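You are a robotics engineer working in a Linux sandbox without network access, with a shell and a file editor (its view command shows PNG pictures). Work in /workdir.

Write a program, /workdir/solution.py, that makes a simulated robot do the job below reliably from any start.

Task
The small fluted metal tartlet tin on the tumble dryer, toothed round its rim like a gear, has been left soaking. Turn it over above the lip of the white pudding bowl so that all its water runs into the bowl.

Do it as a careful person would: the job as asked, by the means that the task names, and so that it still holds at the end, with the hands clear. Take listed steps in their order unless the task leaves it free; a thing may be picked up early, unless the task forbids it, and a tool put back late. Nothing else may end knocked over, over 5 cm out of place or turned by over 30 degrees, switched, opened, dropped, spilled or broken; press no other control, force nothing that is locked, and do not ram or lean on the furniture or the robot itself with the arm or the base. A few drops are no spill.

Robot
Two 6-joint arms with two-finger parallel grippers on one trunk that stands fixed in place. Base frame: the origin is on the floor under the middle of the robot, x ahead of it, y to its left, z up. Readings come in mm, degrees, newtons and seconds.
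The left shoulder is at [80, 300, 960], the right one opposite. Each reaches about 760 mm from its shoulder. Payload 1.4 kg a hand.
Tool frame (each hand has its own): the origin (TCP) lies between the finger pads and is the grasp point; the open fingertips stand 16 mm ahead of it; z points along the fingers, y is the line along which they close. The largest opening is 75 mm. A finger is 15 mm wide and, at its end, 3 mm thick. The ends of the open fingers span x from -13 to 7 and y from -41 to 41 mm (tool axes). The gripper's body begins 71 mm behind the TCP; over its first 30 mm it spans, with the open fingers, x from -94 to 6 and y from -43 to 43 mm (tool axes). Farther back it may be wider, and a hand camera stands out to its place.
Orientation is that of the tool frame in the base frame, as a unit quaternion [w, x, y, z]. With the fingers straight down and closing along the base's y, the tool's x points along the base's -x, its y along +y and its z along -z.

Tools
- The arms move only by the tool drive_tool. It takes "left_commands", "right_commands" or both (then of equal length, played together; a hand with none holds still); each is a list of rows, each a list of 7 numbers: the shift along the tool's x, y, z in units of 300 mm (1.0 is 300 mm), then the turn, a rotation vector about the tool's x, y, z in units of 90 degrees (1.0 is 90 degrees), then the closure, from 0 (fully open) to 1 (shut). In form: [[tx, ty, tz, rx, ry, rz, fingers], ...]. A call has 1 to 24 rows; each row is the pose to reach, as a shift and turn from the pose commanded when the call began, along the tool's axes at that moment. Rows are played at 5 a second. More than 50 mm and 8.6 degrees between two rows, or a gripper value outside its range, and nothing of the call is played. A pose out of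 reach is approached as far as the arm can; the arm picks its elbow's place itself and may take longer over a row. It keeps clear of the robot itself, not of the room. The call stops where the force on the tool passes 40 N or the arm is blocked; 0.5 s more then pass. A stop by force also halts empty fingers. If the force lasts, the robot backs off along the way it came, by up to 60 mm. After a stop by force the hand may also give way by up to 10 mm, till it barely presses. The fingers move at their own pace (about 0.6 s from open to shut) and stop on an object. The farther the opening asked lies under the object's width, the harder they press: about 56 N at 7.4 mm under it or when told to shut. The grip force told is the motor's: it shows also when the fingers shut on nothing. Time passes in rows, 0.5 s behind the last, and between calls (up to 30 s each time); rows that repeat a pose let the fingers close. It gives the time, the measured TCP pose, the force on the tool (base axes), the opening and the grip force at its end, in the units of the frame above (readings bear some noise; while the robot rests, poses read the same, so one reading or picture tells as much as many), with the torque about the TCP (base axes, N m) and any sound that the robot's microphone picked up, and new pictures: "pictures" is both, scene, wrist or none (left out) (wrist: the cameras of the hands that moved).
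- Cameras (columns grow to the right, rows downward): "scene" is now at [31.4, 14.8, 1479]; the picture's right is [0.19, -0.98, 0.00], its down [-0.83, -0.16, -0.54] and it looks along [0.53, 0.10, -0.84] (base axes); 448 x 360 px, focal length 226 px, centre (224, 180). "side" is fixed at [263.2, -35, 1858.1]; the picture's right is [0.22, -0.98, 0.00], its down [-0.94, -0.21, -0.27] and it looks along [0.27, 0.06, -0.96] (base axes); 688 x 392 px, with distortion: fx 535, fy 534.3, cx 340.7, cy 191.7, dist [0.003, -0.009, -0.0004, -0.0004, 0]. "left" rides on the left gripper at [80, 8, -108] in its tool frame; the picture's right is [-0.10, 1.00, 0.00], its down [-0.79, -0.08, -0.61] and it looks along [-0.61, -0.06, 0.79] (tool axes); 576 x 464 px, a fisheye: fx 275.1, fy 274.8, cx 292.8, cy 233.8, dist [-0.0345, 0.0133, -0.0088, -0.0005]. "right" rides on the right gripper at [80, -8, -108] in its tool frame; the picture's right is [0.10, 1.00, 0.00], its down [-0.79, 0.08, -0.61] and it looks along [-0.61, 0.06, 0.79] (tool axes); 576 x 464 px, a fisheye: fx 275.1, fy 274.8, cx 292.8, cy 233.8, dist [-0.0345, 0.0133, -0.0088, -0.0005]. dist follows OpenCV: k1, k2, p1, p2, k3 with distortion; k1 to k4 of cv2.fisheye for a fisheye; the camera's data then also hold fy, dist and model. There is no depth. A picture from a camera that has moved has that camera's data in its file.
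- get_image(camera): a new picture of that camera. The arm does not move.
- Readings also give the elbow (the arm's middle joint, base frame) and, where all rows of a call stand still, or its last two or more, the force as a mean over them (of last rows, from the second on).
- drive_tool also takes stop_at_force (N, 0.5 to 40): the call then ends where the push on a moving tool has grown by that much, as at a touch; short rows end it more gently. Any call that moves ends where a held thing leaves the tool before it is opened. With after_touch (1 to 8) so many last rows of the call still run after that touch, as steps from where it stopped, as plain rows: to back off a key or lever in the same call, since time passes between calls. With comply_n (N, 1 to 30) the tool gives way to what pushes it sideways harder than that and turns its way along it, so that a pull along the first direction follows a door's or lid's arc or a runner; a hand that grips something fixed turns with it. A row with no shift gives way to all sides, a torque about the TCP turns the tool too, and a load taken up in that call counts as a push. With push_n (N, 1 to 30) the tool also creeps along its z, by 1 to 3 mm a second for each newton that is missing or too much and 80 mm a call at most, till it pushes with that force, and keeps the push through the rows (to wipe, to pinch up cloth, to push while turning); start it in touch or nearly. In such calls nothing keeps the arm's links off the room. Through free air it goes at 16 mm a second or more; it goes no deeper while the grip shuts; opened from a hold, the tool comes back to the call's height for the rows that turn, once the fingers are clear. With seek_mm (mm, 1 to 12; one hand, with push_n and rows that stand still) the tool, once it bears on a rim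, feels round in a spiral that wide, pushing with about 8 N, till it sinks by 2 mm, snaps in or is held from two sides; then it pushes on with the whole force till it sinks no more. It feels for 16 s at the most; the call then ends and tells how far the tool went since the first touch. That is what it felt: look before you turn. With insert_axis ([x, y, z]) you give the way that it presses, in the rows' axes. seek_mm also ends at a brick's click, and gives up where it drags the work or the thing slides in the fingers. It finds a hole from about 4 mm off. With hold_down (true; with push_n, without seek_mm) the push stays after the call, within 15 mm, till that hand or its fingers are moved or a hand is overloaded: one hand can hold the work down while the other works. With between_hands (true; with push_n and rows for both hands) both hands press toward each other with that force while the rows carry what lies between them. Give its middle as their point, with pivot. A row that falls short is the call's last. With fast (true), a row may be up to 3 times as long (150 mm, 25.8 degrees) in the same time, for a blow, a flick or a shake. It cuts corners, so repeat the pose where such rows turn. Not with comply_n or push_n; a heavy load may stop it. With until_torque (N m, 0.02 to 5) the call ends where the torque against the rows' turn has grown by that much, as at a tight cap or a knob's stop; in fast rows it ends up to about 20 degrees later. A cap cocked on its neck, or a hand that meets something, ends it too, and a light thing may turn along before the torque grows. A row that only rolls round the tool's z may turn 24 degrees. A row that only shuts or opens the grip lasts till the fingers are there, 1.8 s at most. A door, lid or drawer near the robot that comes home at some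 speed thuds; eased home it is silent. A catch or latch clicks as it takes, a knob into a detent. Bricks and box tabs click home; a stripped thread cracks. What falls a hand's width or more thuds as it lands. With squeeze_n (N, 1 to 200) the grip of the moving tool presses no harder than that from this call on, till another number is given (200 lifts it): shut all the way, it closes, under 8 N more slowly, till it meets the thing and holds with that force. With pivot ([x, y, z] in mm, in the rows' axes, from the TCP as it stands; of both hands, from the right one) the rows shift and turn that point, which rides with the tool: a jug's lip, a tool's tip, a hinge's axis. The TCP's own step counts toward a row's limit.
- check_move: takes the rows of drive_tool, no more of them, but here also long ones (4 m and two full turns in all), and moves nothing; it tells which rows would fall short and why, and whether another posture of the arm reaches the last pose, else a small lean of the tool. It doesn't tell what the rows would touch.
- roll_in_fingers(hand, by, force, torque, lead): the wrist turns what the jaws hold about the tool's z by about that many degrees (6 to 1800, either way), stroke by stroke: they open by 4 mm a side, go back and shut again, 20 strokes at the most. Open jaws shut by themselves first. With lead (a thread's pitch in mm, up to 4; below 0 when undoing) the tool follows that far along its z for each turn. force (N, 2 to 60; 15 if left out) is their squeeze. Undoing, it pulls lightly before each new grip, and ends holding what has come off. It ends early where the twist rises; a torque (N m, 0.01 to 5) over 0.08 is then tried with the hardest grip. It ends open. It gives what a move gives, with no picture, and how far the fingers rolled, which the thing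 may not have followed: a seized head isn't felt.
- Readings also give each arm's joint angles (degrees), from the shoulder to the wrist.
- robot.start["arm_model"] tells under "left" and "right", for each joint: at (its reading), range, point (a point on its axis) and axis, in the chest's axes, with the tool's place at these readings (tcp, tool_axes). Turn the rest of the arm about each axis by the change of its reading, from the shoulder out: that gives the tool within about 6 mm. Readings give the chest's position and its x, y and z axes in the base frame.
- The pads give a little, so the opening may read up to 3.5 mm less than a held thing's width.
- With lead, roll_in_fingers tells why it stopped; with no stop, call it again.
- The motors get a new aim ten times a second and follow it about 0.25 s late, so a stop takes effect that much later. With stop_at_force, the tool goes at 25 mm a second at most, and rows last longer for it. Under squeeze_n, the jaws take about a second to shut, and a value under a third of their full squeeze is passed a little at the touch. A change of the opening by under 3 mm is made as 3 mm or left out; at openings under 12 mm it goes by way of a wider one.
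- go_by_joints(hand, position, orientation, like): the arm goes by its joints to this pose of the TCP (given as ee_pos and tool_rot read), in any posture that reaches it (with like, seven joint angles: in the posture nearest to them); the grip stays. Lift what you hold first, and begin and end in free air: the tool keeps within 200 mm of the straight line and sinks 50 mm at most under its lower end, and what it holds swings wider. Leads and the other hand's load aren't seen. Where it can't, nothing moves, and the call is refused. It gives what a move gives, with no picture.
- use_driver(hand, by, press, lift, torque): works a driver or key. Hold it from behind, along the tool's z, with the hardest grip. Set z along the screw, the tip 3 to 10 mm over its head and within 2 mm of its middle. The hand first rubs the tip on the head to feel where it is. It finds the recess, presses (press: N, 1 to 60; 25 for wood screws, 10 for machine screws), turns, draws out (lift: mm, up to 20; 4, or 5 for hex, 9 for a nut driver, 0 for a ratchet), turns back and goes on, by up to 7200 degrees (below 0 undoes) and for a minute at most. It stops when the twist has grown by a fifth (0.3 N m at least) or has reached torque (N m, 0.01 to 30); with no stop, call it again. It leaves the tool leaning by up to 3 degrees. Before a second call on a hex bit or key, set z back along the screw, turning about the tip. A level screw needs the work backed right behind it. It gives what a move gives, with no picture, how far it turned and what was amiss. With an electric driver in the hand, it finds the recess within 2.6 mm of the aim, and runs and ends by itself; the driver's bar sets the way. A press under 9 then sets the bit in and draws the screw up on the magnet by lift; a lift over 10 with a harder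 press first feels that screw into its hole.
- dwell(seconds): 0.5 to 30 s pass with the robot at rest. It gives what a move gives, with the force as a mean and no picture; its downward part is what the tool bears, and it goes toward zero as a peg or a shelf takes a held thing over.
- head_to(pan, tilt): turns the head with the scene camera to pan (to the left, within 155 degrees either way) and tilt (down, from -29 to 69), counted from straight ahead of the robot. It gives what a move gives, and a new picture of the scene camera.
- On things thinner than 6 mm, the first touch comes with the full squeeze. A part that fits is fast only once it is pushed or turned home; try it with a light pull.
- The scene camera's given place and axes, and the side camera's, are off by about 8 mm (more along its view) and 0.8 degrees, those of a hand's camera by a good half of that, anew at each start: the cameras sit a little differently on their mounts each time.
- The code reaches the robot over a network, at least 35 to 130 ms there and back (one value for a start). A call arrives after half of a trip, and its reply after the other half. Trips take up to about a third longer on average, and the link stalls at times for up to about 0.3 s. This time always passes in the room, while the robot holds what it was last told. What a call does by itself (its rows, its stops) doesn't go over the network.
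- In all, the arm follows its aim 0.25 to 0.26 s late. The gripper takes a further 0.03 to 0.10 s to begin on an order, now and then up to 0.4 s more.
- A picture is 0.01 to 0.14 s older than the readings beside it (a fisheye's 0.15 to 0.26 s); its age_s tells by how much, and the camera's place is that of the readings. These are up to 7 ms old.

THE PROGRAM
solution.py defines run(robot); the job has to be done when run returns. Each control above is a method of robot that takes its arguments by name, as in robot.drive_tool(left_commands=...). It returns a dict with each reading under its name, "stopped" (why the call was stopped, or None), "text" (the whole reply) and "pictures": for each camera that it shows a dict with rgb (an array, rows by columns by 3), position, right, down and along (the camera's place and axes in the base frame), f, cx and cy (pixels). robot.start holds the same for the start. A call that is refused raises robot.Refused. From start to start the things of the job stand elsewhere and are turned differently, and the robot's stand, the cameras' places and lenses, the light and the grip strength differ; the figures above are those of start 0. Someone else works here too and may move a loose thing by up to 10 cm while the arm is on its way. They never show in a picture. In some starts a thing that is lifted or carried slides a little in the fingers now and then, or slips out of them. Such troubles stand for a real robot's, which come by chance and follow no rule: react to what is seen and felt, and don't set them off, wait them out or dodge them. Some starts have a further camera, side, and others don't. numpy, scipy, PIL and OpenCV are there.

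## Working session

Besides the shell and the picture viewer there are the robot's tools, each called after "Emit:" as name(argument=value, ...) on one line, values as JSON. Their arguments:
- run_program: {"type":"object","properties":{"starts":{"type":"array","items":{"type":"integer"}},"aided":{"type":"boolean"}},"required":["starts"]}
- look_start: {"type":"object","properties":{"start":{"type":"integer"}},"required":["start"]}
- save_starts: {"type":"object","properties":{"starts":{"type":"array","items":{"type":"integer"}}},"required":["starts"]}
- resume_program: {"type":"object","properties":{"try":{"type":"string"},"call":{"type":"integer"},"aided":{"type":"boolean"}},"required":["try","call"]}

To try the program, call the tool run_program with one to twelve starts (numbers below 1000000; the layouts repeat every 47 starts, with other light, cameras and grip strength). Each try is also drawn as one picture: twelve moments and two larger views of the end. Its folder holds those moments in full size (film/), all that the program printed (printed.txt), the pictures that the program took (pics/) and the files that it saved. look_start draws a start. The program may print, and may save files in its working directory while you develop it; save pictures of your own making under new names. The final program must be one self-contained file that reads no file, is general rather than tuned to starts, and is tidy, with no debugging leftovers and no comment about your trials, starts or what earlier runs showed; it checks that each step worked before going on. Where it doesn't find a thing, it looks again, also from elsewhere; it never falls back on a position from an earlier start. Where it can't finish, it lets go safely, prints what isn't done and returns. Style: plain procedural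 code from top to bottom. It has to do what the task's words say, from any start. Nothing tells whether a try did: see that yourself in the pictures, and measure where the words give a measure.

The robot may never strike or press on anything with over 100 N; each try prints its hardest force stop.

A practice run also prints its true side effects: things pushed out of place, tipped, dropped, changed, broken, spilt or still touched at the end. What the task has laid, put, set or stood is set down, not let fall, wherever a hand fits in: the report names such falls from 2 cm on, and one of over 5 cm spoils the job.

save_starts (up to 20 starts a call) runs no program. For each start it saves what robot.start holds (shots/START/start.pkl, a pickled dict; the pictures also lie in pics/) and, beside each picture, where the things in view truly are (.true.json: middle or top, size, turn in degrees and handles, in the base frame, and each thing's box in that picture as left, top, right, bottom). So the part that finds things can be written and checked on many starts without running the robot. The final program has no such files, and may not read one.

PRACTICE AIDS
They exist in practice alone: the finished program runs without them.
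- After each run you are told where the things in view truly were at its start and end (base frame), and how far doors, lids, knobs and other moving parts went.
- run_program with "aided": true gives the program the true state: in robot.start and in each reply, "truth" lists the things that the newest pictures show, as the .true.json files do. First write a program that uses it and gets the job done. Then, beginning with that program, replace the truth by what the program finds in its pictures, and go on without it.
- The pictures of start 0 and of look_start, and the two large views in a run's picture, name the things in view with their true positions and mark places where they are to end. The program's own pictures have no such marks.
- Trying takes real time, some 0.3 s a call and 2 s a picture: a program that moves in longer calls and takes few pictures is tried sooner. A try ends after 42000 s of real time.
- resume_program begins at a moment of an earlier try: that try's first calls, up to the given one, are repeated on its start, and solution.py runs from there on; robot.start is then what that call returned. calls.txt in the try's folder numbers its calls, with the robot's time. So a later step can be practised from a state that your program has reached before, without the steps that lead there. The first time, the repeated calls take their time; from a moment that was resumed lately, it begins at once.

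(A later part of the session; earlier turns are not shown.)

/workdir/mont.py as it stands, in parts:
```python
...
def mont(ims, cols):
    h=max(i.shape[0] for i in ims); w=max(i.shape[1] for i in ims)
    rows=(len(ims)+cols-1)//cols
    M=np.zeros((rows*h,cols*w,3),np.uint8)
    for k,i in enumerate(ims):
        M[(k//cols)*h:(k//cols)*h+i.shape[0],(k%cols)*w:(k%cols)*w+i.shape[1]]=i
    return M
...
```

```bash
cd /workdir; cat cam.py fit.py rect.py tips.py data.py mont.py t1.py
```

```text
import numpy as np, cv2
def cam_axes(c): return np.array([c['right'],c['down'],c['along']],float)
def project(c,P):
    X=(np.asarray(P,float)-c['position'])@cam_axes(c).T
    if c.get('model')=='fisheye':
        r=np.hypot(X[...,0],X[...,1])+1e-9; t=np.arctan2(r,X[...,2]); k=c['dist']
        s=t*(1+k[0]*t**2+k[1]*t**4+k[2]*t**6+k[3]*t**8)/r
    else:
        s=1/np.maximum(X[...,2],1e-3)
    return np.stack([c['cx']+c['f']*X[...,0]*s,c['cy']+c.get('fy',c['f'])*X[...,1]*s],-1)
def rays(c,uv):
    uv=np.asarray(uv,float)
    x=(uv[...,0]-c['cx'])/c['f']; y=(uv[...,1]-c['cy'])/c.get('fy',c['f'])
    if c.get('model')=='fisheye':
        d=np.hypot(x,y)+1e-9; t=d.copy(); k=c['dist']
        for _ in range(8): t=d/(1+k[0]*t**2+k[1]*t**4+k[2]*t**6+k[3]*t**8)
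        v=np.stack([x/d*np.sin(t),y/d*np.sin(t),np.cos(t)],-1)
    else:
        v=np.stack([x,y,np.ones_like(x)],-1); v/=np.linalg.norm(v,axis=-1,keepdims=True)
    return v@cam_axes(c)
def circle(c,r,n=72,ph=0):
    a=np.radians(ph)+np.arange(n)*2*np.pi/n
    return np.asarray(c,float)+r*np.stack([np.cos(a),np.sin(a),0*a],-1)
def draw(im,uv,col,k=1,r=1):
    for u,v in uv: cv2.circle(im,(int(round((u+.5)*k-.5)),int(round((v+.5)*k-.5))),r,col,-1)
from cam import *
from lib0 import rv,q2R,SIDE,Rot
from scipy.optimize import least_squares
FINGER=np.array([[-28,37.5,-17],[-20,37.5,-3.8],[-13,37.5,5],[-5.5,37.5,13],[5.5,37.5,13.6],[6.5,40,11.4],[6.5,42.5,-4],[6.5,44.4,-14],[6.5,52,-32],[6.5,58,-47]])
TIN=[(32.2,0),(19.5,-25)]
BOWL=[(74,0),(73.5,-3),(66,-24),(55,-41),(36,-57)]
def brightness(pic):
    return cv2.GaussianBlur(np.log(pic['rgb'].astype(np.float32).mean(2)+25),(0,0),0.7)
def sample(img,uv):
    uv=uv.astype(np.float32)
    return cv2.remap(img,uv[...,0],uv[...,1],cv2.INTER_LINEAR,borderMode=cv2.BORDER_REPLICATE)
def along_outline(pic,corners,spacing=3):
    uv=project(pic,corners); pts=[]; nrm=[]
    lens=np.linalg.norm(np.diff(uv,axis=0),axis=1); cum=np.r_[0,np.cumsum(lens)]
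    s=np.arange(spacing/2,cum[-1],spacing)
    pts=np.stack([np.interp(s,cum,corners[:,k]) for k in range(3)],1)
    t=np.gradient(project(pic,pts),axis=0); t/=np.linalg.norm(t,axis=1,keepdims=True)+1e-9
    n=np.stack([t[:,1],-t[:,0]],1)
    if np.sum((project(pic,pts)-uv.mean(0))*n)<0: n=-n
    return pts,n
def silhouette(pic,rings,centre,turn,spacing=3):
    P=np.concatenate([circle([0,0,z],r,48) for r,z in rings])@turn.T+centre
    hull=cv2.convexHull(project(pic,P).astype(np.float32),returnPoints=False).ravel()
    return along_outline(pic,P[np.r_[hull,hull[0]]],spacing)
def edges(img,uv,n,reach,signed=True):
    st=np.arange(-reach-1,reach+1.01,0.25)
    prof=sample(img,uv[:,None]+st[None,:,None]*n[:,None])
    sl=prof[:,8:]-prof[:,:-8]
    if not signed: sl=abs(sl)
    k=(sl*(1-0.3*(st[4:-4]/reach)**2)).argmax(1)
    return st[4:-4][k],sl[np.arange(len(k)),k]
def fit_pose(pic,outline,centre,sigma,reaches,signed=True,floor=0.08,turn=np.eye(3),hide=None,dbg=None):
    img=brightness(pic); x=np.zeros(6); centre=np.array(centre,float)
    for reach in reaches:
        T=rv(x[3:])@turn; c=centre+x[:3]
        P,n=outline(c,T); uv=project(pic,P)
        ok=(uv[:,0]>2)&(uv[:,0]<img.shape[1]-3)&(uv[:,1]>2)&(uv[:,1]<img.shape[0]-3)
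        if hide is not None: ok&=sample(hide,uv[None])[0]<0.5
        if ok.sum()<12: return None
        P,n,uv=P[ok],n[ok],uv[ok]
        off,strength=edges(img,uv,n,reach,signed)
        w=np.sqrt(np.clip(strength/(3*floor),0,1))*(strength>floor)
        goal=uv+off[:,None]*n; body=(P-c)@T
        def res(x):
            e=((project(pic,body@(rv(x[3:])@turn).T+centre+x[:3])-goal)*n).sum(1)
            s=max(0.8,reach/5); e=e/s
            return np.r_[w*np.sign(e)*np.sqrt(np.log1p(e*e)),x/sigma]
        x=least_squares(res,x,x_scale=np.minimum(sigma,[5,5,5,.05,.05,.05]),max_nfev=15).x
    e=((project(pic,body@(rv(x[3:])@turn).T+centre+x[:3])-goal)*n).sum(1)
    good=(abs(e)<1.6)&(w>0)
    if dbg is not None: dbg.update(uv=goal-e[:,None]*n*-1,goal=goal,good=good,e=e,body=body,n=n)
    return centre+x[:3],rv(x[3:])@turn,good.mean(),ok.mean()
def mount(cam):
    def outline(c,T):
        parts=[along_outline(cam,(FINGER*[1,s,1])@T.T+c) for s in (1,-1)]
        return [np.concatenate(p) for p in zip(*parts)]
    r=fit_pose(cam,outline,[0,0,0],np.array([8,8,8,.006,.006,.006]),(26,16,8,4,3),floor=0.15)
    return r
def true_cam(cam,m):
    c,T=m[:2]; out=dict(cam); out['position']=T.T@(cam['position']-c)
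    for k in ('right','down','along'): out[k]=T.T@cam[k]
    return out
def to_base(cam,p,R):
    out=dict(cam); out['position']=p+R@cam['position']
    for k in ('right','down','along'): out[k]=R@cam[k]
    return out
def finger_mask(cam,gap):
    m=np.zeros(cam['rgb'].shape[:2],np.uint8)
    F=np.r_[[[-60,37.5,-60]],FINGER,[[6.5,61,-57],[6.5,61,-72]]]-[0,(75-gap)/2,0]
    for s in (1,-1): cv2.fillPoly(m,[project(cam,F*[1,s,1]).round().astype(np.int32)],1)
    return cv2.dilate(m,np.ones((9,9),np.uint8)).astype(np.float32)
from cam import *; from mont import mont; import pickle, json, glob
XS=np.arange(250,1101,2.5); YS=np.arange(-500,501,2.5)
def rect(c,z):
    X,Y=np.meshgrid(XS,YS,indexing='ij'); uv=project(c,np.stack([X,Y,0*X+z],-1)).astype(np.float32)
    return cv2.remap(c['rgb'],uv[...,0],uv[...,1],cv2.INTER_CUBIC)
def truth(i):
    T={}
    for f in glob.glob(f'shots/{i}/pics/*.true.json'):
        for t in json.load(open(f))['things']: T[t['name']]=t
    return T
def scenes():
    out=[]
    for d in sorted(glob.glob('runs/00[67]_start*')):
        s=int(d.split('start')[1]); out.append((s,dict(pickle.load(open(d+'/log.pkl','rb')))['head']['pictures']['scene'],truth(s)))
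    for i in range(60): out.append((i,pickle.load(open(f'shots/{i}/start.pkl','rb'))['pictures']['scene'],truth(i)))
    return out
if __name__=='__main__':
    ims=[]
    for s,c,T in scenes()[:12]:
        im=rect(c,850)[...,::-1].copy()
        x=T['tumble dryer start button']['centre'][0]+6; i=int((x-250)/2.5)
        im[i,::12]=(0,0,255)
        ims.append(im[::-1,::-1])
    cv2.imwrite('v/a.png',mont(ims,4))
from cam import *; from lib0 import *
def tool_cam(r,hand,c=None):
    c=dict(c or r['pictures'][hand]); p=np.array(r[hand+'_ee_pos']); R=q2R(r[hand+'_tool_rot'])
    c['position']=R.T@(c['position']-p)
    for k in ('right','down','along'): c[k]=R.T@c[k]
    return c
def find_tips(c):
    g=c['rgb'].astype(np.float32).mean(2); out=[]
    for y in (-39,39):
        u,v=project(c,[7,y,6]); u0,v0=int(u)-22,int(v)-22
        w=cv2.resize(g[v0:v0+60,u0:u0+44],None,fx=4,fy=4,interpolation=cv2.INTER_CUBIC)
        dark=np.percentile(w[-60:],20); th=dark+0.35*(np.percentile(w[:160],70)-dark)
        n,lab=cv2.connectedComponents((w<th).astype(np.uint8))
        ids=lab[-1][lab[-1]>0]; m=lab==np.bincount(ids).argmax()
        rows=np.where(m.any(1))[0]; top=rows[0]
        uu=np.where(m[top+8])[0].mean()
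        out.append([u0+(uu+.5)/4-.5,v0+top/4-.5])
    return np.array(out)
if __name__=='__main__':
    LOG=dict(pickle.load(open('runs/004_start0/log.pkl','rb')))
    c=tool_cam(LOG['a130'],'left'); print(c['position'])
    def px(X,Y): return [575-(80+X/2.2),463-Y/2.2]
    for n,a,b in [('R top',(810,280),(610,258)),('R knee',(797,313),(604,305)),('L top',(56,275),(285,228)),('L knee',(100,365),(302,320)),('Ltip',(288,567),(446,556)),('Rtip',(609,542),(456,556)),('R in',(722,268),(476,262))]:
        d1,d2=rays(c,px(*a)),rays(c,px(*b)); s=np.sign(d1[1]-d2[1])
        t=np.linalg.lstsq(np.stack([d1,-d2],1),np.array([0,37.5*s,0]),rcond=None)[0]
        print(n,c['position']+t[0]*d1)
    for h in SIDE:
        Q=[]
        for i in range(60):
            S=pickle.load(open(f'shots/{i}/start.pkl','rb')); c=tool_cam(S,h)
            t=find_tips(c); d=rays(c,t)
            k=78/(d[1,1]/d[1,2]-d[0,1]/d[0,2]); P=c['position']+k*d/d[:,2:]
            Q.append([*t.ravel(),*P.mean(0),P[1,0]-P[0,0],*c['position'],c['f'],c['cx'],c['cy'],S[h+'_finger_gap']])
        Q=np.array(Q); print(h); print(np.median(Q,0)); print(1.48*np.median(abs(Q-np.median(Q,0)),0)); print(Q[:6])
import pickle,glob
from tips import *
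def clean_pics():
    out=[]
    for s in (54,58,9,42):
        LOG=dict(pickle.load(open(f'runs/007_start{s}/log.pkl','rb')))
        for h in SIDE: out.append((s,h,tool_cam(LOG[h],h)))
    for s in (1,3,4,5,7,8):
        r=dict(pickle.load(open(f'runs/006_start{s}/log.pkl','rb')))['near0']; out.append((s,r['hand'],tool_cam(r,r['hand'])))
    r=dict(pickle.load(open('runs/004_start0/log.pkl','rb')))['h60']; out.append((0,'left',tool_cam(r,'left')))
    return out
import pickle, json, sys, numpy as np, cv2
def mont(ims, cols):
    h=max(i.shape[0] for i in ims); w=max(i.shape[1] for i in ims)
    rows=(len(ims)+cols-1)//cols
    M=np.zeros((rows*h,cols*w,3),np.uint8)
    for k,i in enumerate(ims):
        M[(k//cols)*h:(k//cols)*h+i.shape[0],(k%cols)*w:(k%cols)*w+i.shape[1]]=i
    return M
if __name__=='__main__':
    S=[pickle.load(open(f'shots/{i}/start.pkl','rb')) for i in range(60)]
    cv2.imwrite('v/scenes.png',mont([S[i]['pictures']['scene']['rgb'][...,::-1] for i in range(1,13)],4))
    cv2.imwrite('v/sides.png',mont([S[i]['pictures']['side']['rgb'][...,::-1] for i in range(1,13)],3))
    cr=[]
    for i in range(24):
        T={t['name']:t for t in json.load(open(f'shots/{i}/pics/000_side.true.json'))['things']}
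        if 'box' not in T.get('tartlet tin',{}): continue
        b=T['tartlet tin']['box']; cx,cy=(b[0]+b[2])//2,(b[1]+b[3])//2
        im=S[i]['pictures']['side']['rgb'][max(cy-30,0):cy+30,max(cx-30,0):cx+30,::-1]
        cr.append(cv2.resize(im,None,fx=4,fy=4,interpolation=cv2.INTER_CUBIC))
    cv2.imwrite('v/tins.png',mont(cr,6))
from data import *; from fit import *; from mont import mont
import time
for s,h,c in clean_pics():
    t=time.time(); m=mount(c); print(s,h,m[0],np.degrees(Rot.from_matrix(m[1]).as_rotvec()),round(m[2],2),round(time.time()-t,2))
ims=[]
for s in (1,3,4,5,7,8):
    LOG=pickle.load(open(f'runs/006_start{s}/log.pkl','rb')); D=dict(LOG); h=D['near0']['hand']
    m=mount(tool_cam(D['near0'],h))
    for tag in ('look0','near0','low0','in0','grip0','high0','off0','look1','near1'):
        r=D[tag]; tc=true_cam(tool_cam(r,h),m); p=np.array(r[h+'_ee_pos']); R=q2R(r[h+'_tool_rot']); c=to_base(tc,p,R)
        T=thing(r,'tartlet tin'); rim=np.array(T['centre'])+[0,0,12]
        dbg={}
        f=fit_pose(c,lambda a,b:silhouette(c,TIN,a,b),rim,np.array([30,30,30,.08,.08,1e-3]),(30,20,10,5,3,3),hide=finger_mask(tc,r[h+'_finger_gap']),dbg=dbg)
        print(s,tag,f[0]-rim,np.degrees(Rot.from_matrix(f[1]).as_rotvec())[:2],'%.2f %.2f'%f[2:])
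        if tag in('look0','near0','in0','grip0'):
            im=cv2.resize(c['rgb'][...,::-1],None,fx=2,fy=2); draw(im,dbg['goal'][dbg['good']],(0,255,0),2);draw(im,dbg['goal'][~dbg['good']],(0,0,255),2)
            u,v=(project(c,f[0]-[0,0,8])*2).astype(int); ims.append(np.pad(im,((200,200),(200,200),(0,0)))[v+200-90:v+200+90,u+200-150:u+200+150][::-1,::-1])
cv2.imwrite('v/a.png',mont(ims,4))
```

```bash
cd /workdir; cat e2.py e3.py e4.py; ls runs; ls runs/007_start54 runs/007_start54/pics; ls shots/0 shots/0/pics; cat shots/0/pics/000_scene.true.json
```

```text
def tt(r):
    t=thing(r,'tartlet tin'); return {k:v for k,v in t.items() if k not in('name','size')} if t else None
def run(robot):
    L=Arm(robot,'left'); Rr=Arm(robot,'right')
    T=thing(robot.start,'tartlet tin'); tin=np.array(T['centre']); bowl=np.array(thing(robot.start,'pudding bowl')['centre'])
    L.move(L.p+[0,0,100])
    yaw=np.degrees(np.arctan2(tin[1]-300,tin[0]-60))
    ph=T['yaw']+15; yaw=ph+30*round((yaw-ph)/30)
    P=50
    R=ori(yaw,P)
    rim=np.array([tin[0],tin[1],875.]); C=np.array([-6.,0,0])
    Rr.move(Rr.p+[0,0,120]); Rr.move([480,-220,1010.],ori(65,35))
    L.move(rim-R@C+[0,0,60],R)
    r=L.move(rim-R@C+[0,0,3],R,mm=8,pictures='wrist'); L.show('down'); keep('down',r); print(tt(r))
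    r=L.move(L.p,g=1,hold=7,squeeze_n=20,pictures='wrist'); L.show('grip'); keep('grip',r); print(tt(r))
    r=L.move(L.p+[0,0,80],mm=8,pictures='wrist'); L.show('lift'); keep('lift',r); print(tt(r))
    yb=np.degrees(np.arctan2(bowl[1]-300,bowl[0]-60))
    u=R.T@[0,0,1.]
    def pose(s):
        Rs=ori(yb,P+(-10-P)*s,115*s)
        up=Rs@u; tilt=np.degrees(np.arccos(up[2]))
        c=np.array([bowl[0],bowl[1],950+50*s])
        return c-Rs@C,Rs,tilt
    p,Rs,_=pose(0)
    r=L.move(p,Rs,mm=15,deg=3,pictures='wrist'); L.show('over'); keep('over',r); print(tt(r))
    for k in range(8):
        poses=[pose((k+j/6)/8)[:2]+(1,) for j in range(1,7)]
        r=L.play(poses,pictures='wrist'); L.show('pour%d %.0f'%(k,pose((k+1)/8)[2])); keep('pour%d'%k,r); print(tt(r)); print([l for l in r['text'].split('\n') if 'sound' in l or 'hear' in l])
        keep('rp%d'%k,robot.get_image(camera='right'))
    L.play([pose(1-j/30)[:2]+(1,) for j in range(1,31)])
    r=L.move(rim-R@C+[0,0,80],R,pictures='wrist'); keep('back',r); print(tt(r))
    r=L.move(rim-R@C+[0,0,3],R,mm=8,pictures='wrist'); L.show('down'); keep('down2',r); print(tt(r))
    r=L.move(L.p,g=0,hold=4)
    r=L.move(L.p+[0,0,100],mm=15,pictures='both'); keep('end',r); print(tt(r))
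def run(robot):
    keep('start',robot.start)
    tin=np.array(thing(robot.start,'tartlet tin')['centre']); 
    keep('head',robot.head_to(pan=-5,tilt=48))
    dl=np.hypot(*(tin[:2]-[60,300])); dr=np.hypot(*(tin[:2]-[60,-300]))
    hand='left' if dl<dr+60 else 'right'
    A=Arm(robot,hand); s=SIDE[hand]
    A.move(A.p+[0,0,100])
    C=np.array([-6.,0,0])
    for rep in range(2):
        yaw=np.degrees(np.arctan2(tin[1]-300*s,tin[0]-60)); P=42
        R=ori(yaw,P); f=Rz(yaw)@[1,0,0]
        A.move(np.array([tin[0],tin[1],875+90])-R@C-45*f,R); r=snap(A,'look%d'%rep)
        T=thing(r,'tartlet tin'); tin=np.array(T['centre'])
        yaw=np.degrees(np.arctan2(tin[1]-300*s,tin[0]-60))
        ph=T['yaw']+(15 if rep==0 else 0); yaw=ph+30*round((yaw-ph)/30); print('yaw',yaw,'rel',(T['yaw']-yaw+30)%60-30)
        R=ori(yaw,P); f=Rz(yaw)@[1,0,0]
        g=np.array([tin[0],tin[1],873.])-R@C
        goto(A,g-40*f+[0,0,40],R); r=snap(A,'near%d'%rep)
        t2=np.array(thing(r,'tartlet tin')['centre'])
        if np.abs(t2-tin).max()>3: print('MOVED',tin,t2); tin=t2; continue
        step(A,[0,0,-30],mm=10); settle(A,g-40*f,R); snap(A,'low%d'%rep)
        step(A,40*f,mm=8); settle(A,g,R); snap(A,'in%d'%rep)
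        A.move(A.p,g=1,hold=7,squeeze_n=20); snap(A,'grip%d'%rep)
        step(A,[0,0,35],mm=7); snap(A,'lift%d'%rep)
        step(A,[0,0,70],mm=10); snap(A,'high%d'%rep)
        step(A,-80*f,mm=10); snap(A,'car%d'%rep)
        step(A,80*f,mm=10); snap(A,'car2%d'%rep)
        step(A,[0,0,-80],mm=10); settle(A,g,R); snap(A,'down%d'%rep)
        A.move(A.p,g=0,hold=4); step(A,-40*f,mm=10); step(A,[0,0,90]); r=snap(A,'off%d'%rep)
        tin=np.array(thing(r,'tartlet tin')['centre'])
def run(robot):
    L=Arm(robot,'left'); Rr=Arm(robot,'right')
    for A in (L,Rr):
        s=SIDE[A.hand]
        A.move(A.p+[-20,0,90],mm=45)
        A.move([400,400*s,1060],ori(10*s,45),mm=45,deg=8)
        r=A.robot.get_image(camera=A.hand); rr=dict(A.last); rr.update(pictures=r['pictures'],hand=A.hand); keep(A.hand,rr)
    r=robot.head_to(pan=-3,tilt=48); keep('head',r)
004_start0
005_start0
006_start1
006_start3
006_start4
006_start5
006_start7
006_start8
007_start42
007_start54
007_start58
007_start9
runs/007_start54:
calls.txt
film
film.png
log.pkl
pics
printed.txt
solution.py

runs/007_start54/pics:
000_left.json
000_left.png
000_right.json
000_right.png
000_scene.json
000_scene.png
000_side.json
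000_side.png
003_left.json
003_left.png
007_right.json
007_right.png
008_scene.json
008_scene.png
shots/0:
pics
start.pkl

shots/0/pics:
000_left.json
000_left.png
000_left.true.json
000_right.json
000_right.png
000_right.true.json
000_scene.json
000_scene.png
000_scene.true.json
000_side.json
000_side.png
000_side.true.json
{"time_s": 0.0, "things": [{"name": "tartlet tin", "centre": [557.0, 162.0, 863.0], "size": [66.0, 57.0, 25.0], "yaw": 11.0, "tilt": 0, "foot_top_z": [850.0, 875.0], "box": [203, 139, 221, 155]}, {"name": "pudding bowl", "centre": [554.0, 2.0, 880.0], "size": [148.0, 148.0, 59.0], "yaw": 164.0, "tilt": 0, "foot_top_z": [850.0, 909.0], "box": [235, 131, 278, 166]}, {"name": "washing machine start button", "centre": [414.0, 295.0, 760.0], "handles": [[412.0, 295.0, 760.0]], "moves": "slides", "axis": [1.0, 0.0, 0.0], "now": -0.0, "shut_open": [0.0, 2.0]}, {"name": "tumble dryer start button", "centre": [394.0, -335.0, 760.0], "handles": [[392.0, -335.0, 760.0]], "moves": "slides", "axis": [1.0, 0.0, 0.0], "now": -0.0, "shut_open": [0.0, 2.0]}, {"name": "tumble dryer power button", "centre": [394.0, -230.0, 760.0], "handles": [[392.0, -230.0, 760.0]], "moves": "slides", "axis": [1.0, 0.0, 0.0], "now": -0.0, "shut_open": [0.0, 2.0]}, {"name": "washing machine power button", "centre": [414.0, 400.0, 760.0], "handles": [[412.0, 400.0, 760.0]], "moves": "slides", "axis": [1.0, 0.0, 0.0], "now": -0.0, "shut_open": [0.0, 2.0]}, {"name": "tumble dryer water tank", "centre": [468.0, 108.0, 768.0], "handles": [[372.0, 110.0, 751.0]], "moves": "slides", "axis": [-1.0, 0.0, 0.0], "now": 0.0, "shut_open": [0.0, 200.0], "box": [188, 186, 248, 212]}, {"name": "tumble dryer program dial", "centre": [386.0, -75.0, 776.0], "handles": [[384.0, -75.0, 776.0]], "moves": "turns",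 "axis": [1.0, 0.0, 0.0], "pivot": [396.0, -75.0, 776.0], "now": -0.0, "shut_open": [0.0, 315.0], "box": [262, 205, 277, 216]}, {"name": "washing machine program dial", "centre": [406.0, 555.0, 776.0], "handles": [[404.0, 555.0, 776.0]], "moves": "turns", "axis": [1.0, 0.0, 0.0], "pivot": [416.0, 555.0, 776.0], "now": -0.0, "shut_open": [0.0, 315.0]}, {"name": "sock", "centre": [669.0, 398.0, 855.0], "corners": [[850.0, 313.0, 853.0], [849.0, 393.0, 855.0], [526.0, 527.0, 859.0], [515.0, 464.0, 855.0]], "top_z": 864.0, "own_corners": [[526.0, 527.0, 859.0], [603.0, 336.0, 852.0], [850.0, 313.0, 853.0], [849.0, 393.0, 855.0]], "lies_open": 1.0, "neck": [621.0, 418.0, 852.0], "box": [116, 93, 193, 147]}, {"name": "egg cup", "centre": [720.0, 150.0, 877.0], "size": [46.0, 40.0, 54.0], "yaw": -180.0, "tilt": 0, "foot_top_z": [850.0, 904.0], "box": [218, 107, 229, 124]}]}
```

View /workdir/runs/005_start0/film.png

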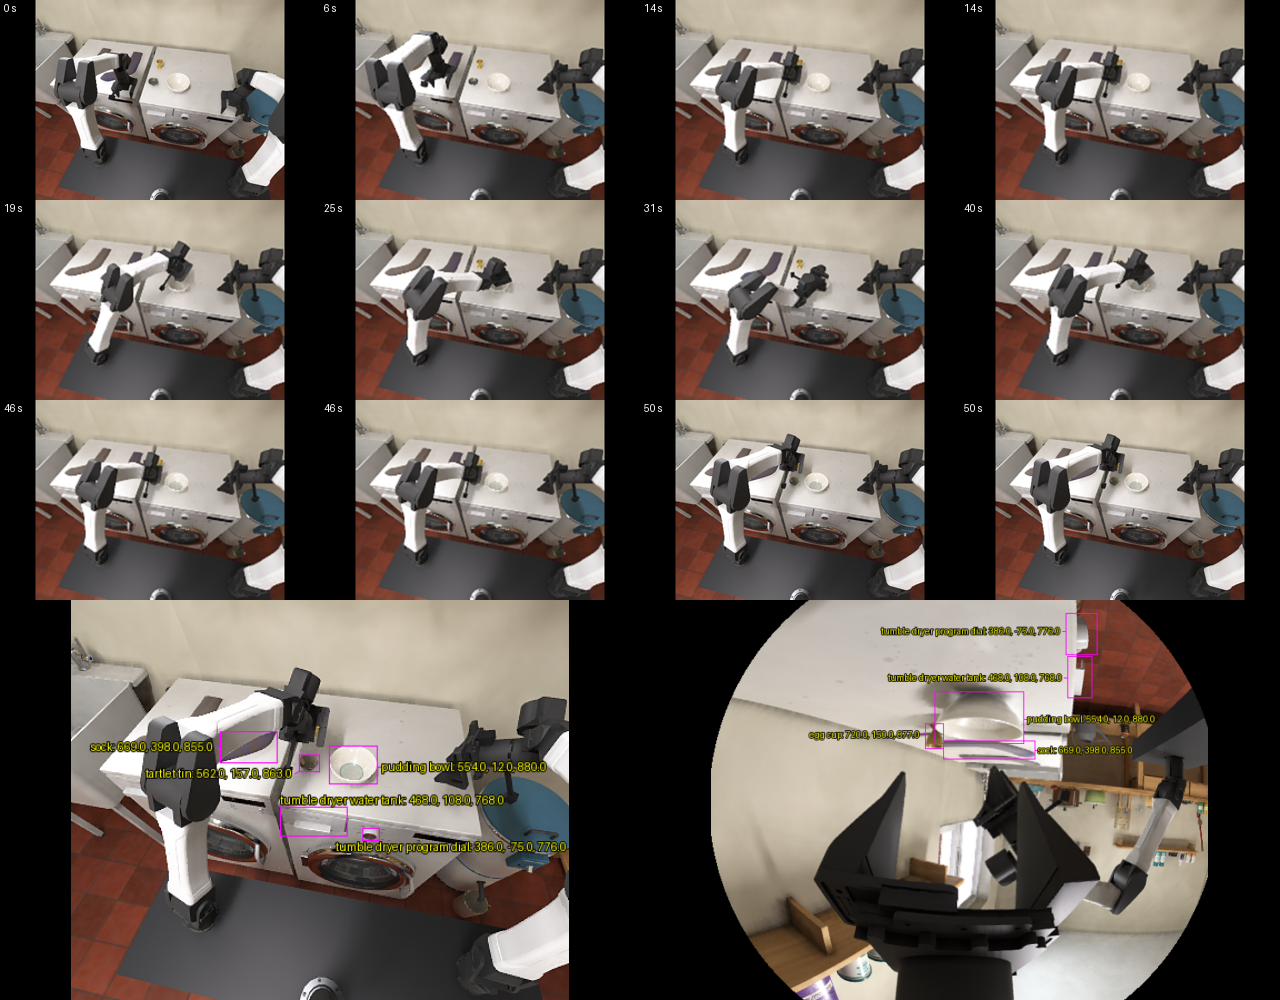

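```bash
cd /workdir; python rect.py; python -c "
import pickle
S=pickle.load(open('shots/0/start.pkl','rb'))
print(S.keys()); print({k:v for k,v in S['pictures']['scene'].items() if k!='rgb'}); print(S['arm_model'])
"; cat kin.py | head -50
```

```text
dict_keys(['stopped', 'text', 'time', 'left_ee_pos', 'left_tool_rot', 'left_force', 'left_moment', 'left_finger_gap', 'left_grasp_force', 'left_joint angles', 'left_elbow', 'right_ee_pos', 'right_tool_rot', 'right_force', 'right_moment', 'right_finger_gap', 'right_grasp_force', 'right_joint angles', 'right_elbow', 'chest position', 'chest axes', 'head pan, tilt', 'pictures', 'arm_model'])
{'position': array([  31.4,   14.8, 1479. ]), 'right': array([ 0.1879, -0.9822,  0.    ]), 'down': array([-0.8253, -0.1579, -0.5421]), 'along': array([ 0.5325,  0.1019, -0.8403]), 'f': 226.4, 'cx': 224.0, 'cy': 180.0, 'age_s': 0.124}
{'left': {'at': [0.06, 26.77, 0.0, 93.28, 59.96, 90.32, -0.24], 'range': [[-148.0, 173.0], [-88.0, 118.0], [0.0, 0.0], [2.0, 175.0], [-88.0, 88.0], [2.0, 178.0], [-118.0, 118.0]], 'point': [[60.0, 300.0, -40.9], [80.0, 300.0, 0.0], [80.0, 300.0, 0.0], [198.9, 299.8, 235.7], [441.0, 299.6, 164.9], [480.5, 299.6, 90.9], [441.0, 299.8, 55.6]], 'axis': [[0.0, 0.0, -1.0], [0.001, 1.0, 0.0], [0.0, 0.0, 0.0], [0.001, 1.0, 0.0], [0.001, 1.0, 0.0], [1.0, -0.001, -0.0003], [0.0003, -0.0055, 1.0]], 'slides': [False, False, False, False, False, False, False], 'tcp': [396.9, 300.8, -75.4], 'tool_axes': [[-1.0, 0.0052, 0.0004], [0.0052, 1.0, 0.0055], [-0.0003, 0.0055, -1.0]]}, 'right': {'at': [0.01, 26.85, 0.0, 93.33, 59.93, 89.63, -0.3], 'range': [[-148.0, 173.0], [-88.0, 118.0], [0.0, 0.0], [2.0, 175.0], [-88.0, 88.0], [2.0, 178.0], [-118.0, 118.0]], 'point': [[60.0, -300.0, -40.9], [80.0, -300.0, 0.0], [80.0, -300.0, 0.0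], [199.2, -300.0, 235.5], [441.2, -299.9, 164.3], [480.6, -300.0, 90.2], [441.0, -299.7, 55.0]], 'axis': [[0.0, 0.0, 1.0], [-0.0001, 1.0, 0.0], [0.0, 0.0, 0.0], [-0.0001, 1.0, 0.0], [-0.0001, 1.0, 0.0], [-1.0, -0.0001, 0.0018], [-0.0018, 0.0065, -1.0]], 'slides': [False, False, False, False, False, False, False], 'tcp': [396.8, -299.1, -76.0], 'tool_axes': [[-1.0, -0.0054, 0.0018], [-0.0054, 1.0, 0.0065], [-0.0018, 0.0065, -1.0]]}}
import numpy as np, pickle
from scipy.spatial.transform import Rotation as Rot
def rv(v): return Rot.from_rotvec(v).as_matrix()
def fk_model(m,q,chest=np.array([0,0,960.])):
    R=np.eye(3); t=np.zeros(3)
    for i in range(7):
        a=np.array(m['axis'][i],float)
        if not a.any(): continue
        Ri=rv(a/np.linalg.norm(a)*np.radians(q[i]-m['at'][i])); p=np.array(m['point'][i])
        t=t+R@(p-Ri@p); R=R@Ri
    return R@np.array(m['tcp'])+t+chest, R@np.array(m['tool_axes']).T
if __name__=='__main__':
    np.set_printoptions(precision=3,suppress=True)
    for s in (0,11,36):
        S=pickle.load(open(f'shots/{s}/start.pkl','rb'))
        for h in ('left','right'):
            m=S['arm_model'][h]
            P=np.array(m['point']); 
            print(s,h,m['at'],m['range'][0],'L1',np.linalg.norm(P[3]-P[1]),'L2',np.linalg.norm(P[4]-P[3]))
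            print('  upper ang',np.degrees(np.arctan2(P[3,2]-P[1,2],P[3,0]-P[1,0])),'fore',np.degrees(np.arctan2(P[4,2]-P[3,2],P[4,0]-P[3,0])))
            p,R=fk_model(m,[0,30,0,90,60,90,0]); print(p,R.ravel())
            A=np.array(m['tool_axes']); print('  j6,j7 pts in tool',A@(P[5]-m['tcp']),A@(P[6]-m['tcp']),A@(P[4]-m['tcp']))
```

View /workdir/v/a.png

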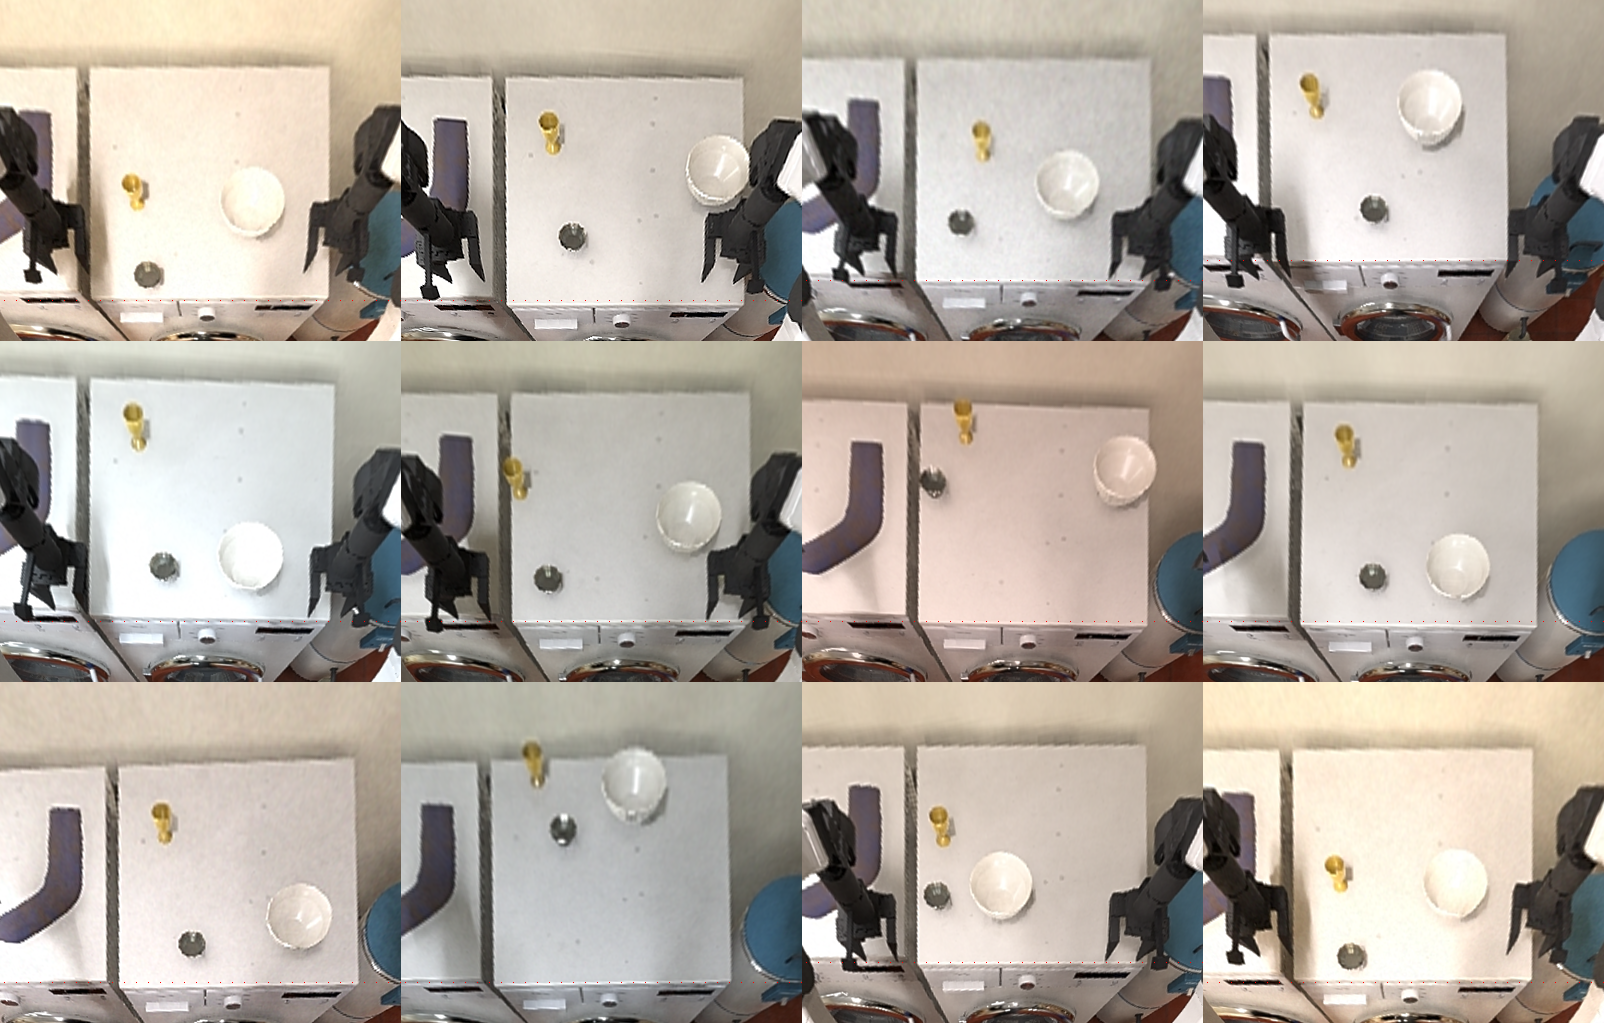

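```bash
cd /workdir; python t1.py | tail -56; python - <<'E'
import pickle,cv2
from mont import mont
ims=[]
for s in (1,3,4,5,7,8):
    D=dict(pickle.load(open(f'runs/006_start{s}/log.pkl','rb'))); h=D['near0']['hand']
    ims.append(D['look0']['pictures'][h]['rgb'][::-1,::-1,::-1])
cv2.imwrite('v/b.png',mont(ims,3))
E
```

```text
8 left [-0.4 -3.4 -4.6] [ 0.2 -0.4 -0.1] 1.0 0.03
0 left [-2.9 -0.7 -2. ] [-0.1 -0.3  0.2] 0.99 0.02
1 look0 [ 1.4 -4.1  7.3] [ 1.  -0.8] 0.89 1.00
1 near0 [-3.4 -2.7  5.5] [0.2 1.2] 0.90 1.00
1 low0 [-4.6 -2.6  4.5] [2.1 3.3] 0.88 1.00
1 in0 [-4.3 -0.5  5.5] [1.3 1.7] 0.96 1.00
1 grip0 [ 3.3 -3.   4.2] [-2.5  0.4] 1.00 0.41
1 high0 [ 1.4 -4.2  5.5] [-0.1 -1.2] 0.97 1.00
1 off0 [-0.7 -4.3  5.1] [-0.5  0.2] 0.83 1.00
1 look1 [ 3.5 -4.   4.7] [ 0.7 -1.2] 0.87 1.00
1 near1 [-0.9 -0.   6.5] [1.6 0.7] 0.99 1.00
3 look0 [  1.2  10.3 -15.1] [4.  2.8] 0.76 1.00
3 near0 [  3.3   9.3 -14.9] [2.7 3.9] 0.87 1.00
3 low0 [ -6.4  14.7 -11.2] [2.1 2. ] 0.83 0.99
3 in0 [-8.2 14.8 -5.5] [ 0.1 -2. ] 0.57 0.87
3 grip0 [  1.7   8.5 -11.4] [4.6 4.5] 1.00 0.77
3 high0 [ 2.1  8.  -9.6] [5.1 5.7] 0.96 0.77
3 off0 [ -1.1  11.7 -14.3] [3.2 3.6] 0.91 1.00
3 look1 [ -2.9  12.1 -17.2] [4.6 3.1] 0.78 1.00
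3 near1 [  2.9   9.7 -14.9] [3.2 3.6] 0.84 1.00
4 look0 [ 17.6 -16.6   5.8] [-1.5 -9.4] 0.65 1.00
4 near0 [-3.1 -1.6 16.6] [-3.1 -0.9] 0.88 1.00
4 low0 [-7.3 -1.3 11.7] [0.9 3.6] 0.91 1.00
4 in0 [-6.9 -2.6 11.3] [-2.7 -0.1] 0.98 0.87
4 grip0 [-6.  -2.2 11.1] [-2.5 -0.5] 0.98 0.76
4 high0 [-3.8 -3.2 14.4] [0.4 4.1] 0.90 0.77
4 off0 [-1.7 -2.2 17.2] [-2.8 -1.3] 0.91 1.00
4 look1 [-0.2 -9.7 17.7] [-3. -2.] 0.84 1.00
4 near1 [-3.2 -7.7 15. ] [-4.7 -1.3] 0.86 1.00
5 look0 [ 2.2 -3.5  4.8] [ 2.  -1.3] 0.88 1.00
5 near0 [-1.7  0.1  7.4] [2.7 0.1] 0.91 1.00
5 low0 [-5.5 -0.1  5.4] [ 1.8 -1.8] 0.94 1.00
5 in0 [-7.2 -3.9  5.5] [ 0.9 -1.3] 0.97 0.86
5 grip0 [-3.  -6.3  4.9] [ 1.8 -1.7] 1.00 0.65
5 high0 [-1.2 -3.8  7.7] [2.5 4.1] 0.97 0.67
5 off0 [ 1.9 -1.5  6.5] [ 2.5 -1.4] 0.97 1.00
5 look1 [ 2.2 -3.4  8.1] [ 1.8 -1.3] 0.89 1.00
5 near1 [-0.7 -1.5  6.2] [ 2.5 -0.6] 1.00 1.00
7 look0 [ 66.6 -30.7 -16.8] [-11.3   6. ] 0.68 1.00
7 near0 [-2.4 -4.3 11.8] [-5.1 -0.4] 0.81 1.00
7 low0 [-9.2 -1.   9.6] [-3.2  1.3] 0.93 1.00
7 in0 [-4.6 -3.   9.5] [-4.6  0.8] 0.91 0.84
7 grip0 [-5.8 -3.5  9.5] [-3.9  0.4] 0.96 0.69
7 high0 [-6.1 -4.7 11.2] [-2.2  3.4] 1.00 0.68
7 off0 [-1.5 -6.  12.7] [-3.5 -0.6] 0.72 1.00
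7 look1 [-1.1 -6.8 11.3] [-3.5 -0.6] 0.80 1.00
7 near1 [-1.  -1.6 11.6] [-3.4  0.6] 0.91 1.00
8 look0 [-0.1 -3.5 -4.7] [-1.  2.] 0.92 1.00
8 near0 [ 0.8 -0.5 -4.2] [-2.   3.4] 0.83 1.00
8 low0 [-14.4   9.1   0.4] [-4.1 -2.1] 0.54 1.00
8 in0 [-10.    6.3   1.4] [-4.  -1.5] 0.58 0.87
8 grip0 [-1.7  1.7 -2. ] [-2.3  2.6] 0.99 0.70
8 high0 [-0.6  0.9 -1.1] [-1.4  4. ] 0.89 0.69
8 off0 [-1.1 -0.8 -4.1] [-1.9  3.3] 0.95 1.00
8 look1 [-0.7 -3.3 -4.3] [-2.3  2.7] 0.97 1.00
8 near1 [-1.4 -1.2 -5.3] [-1.7  3.8] 0.95 1.00
```

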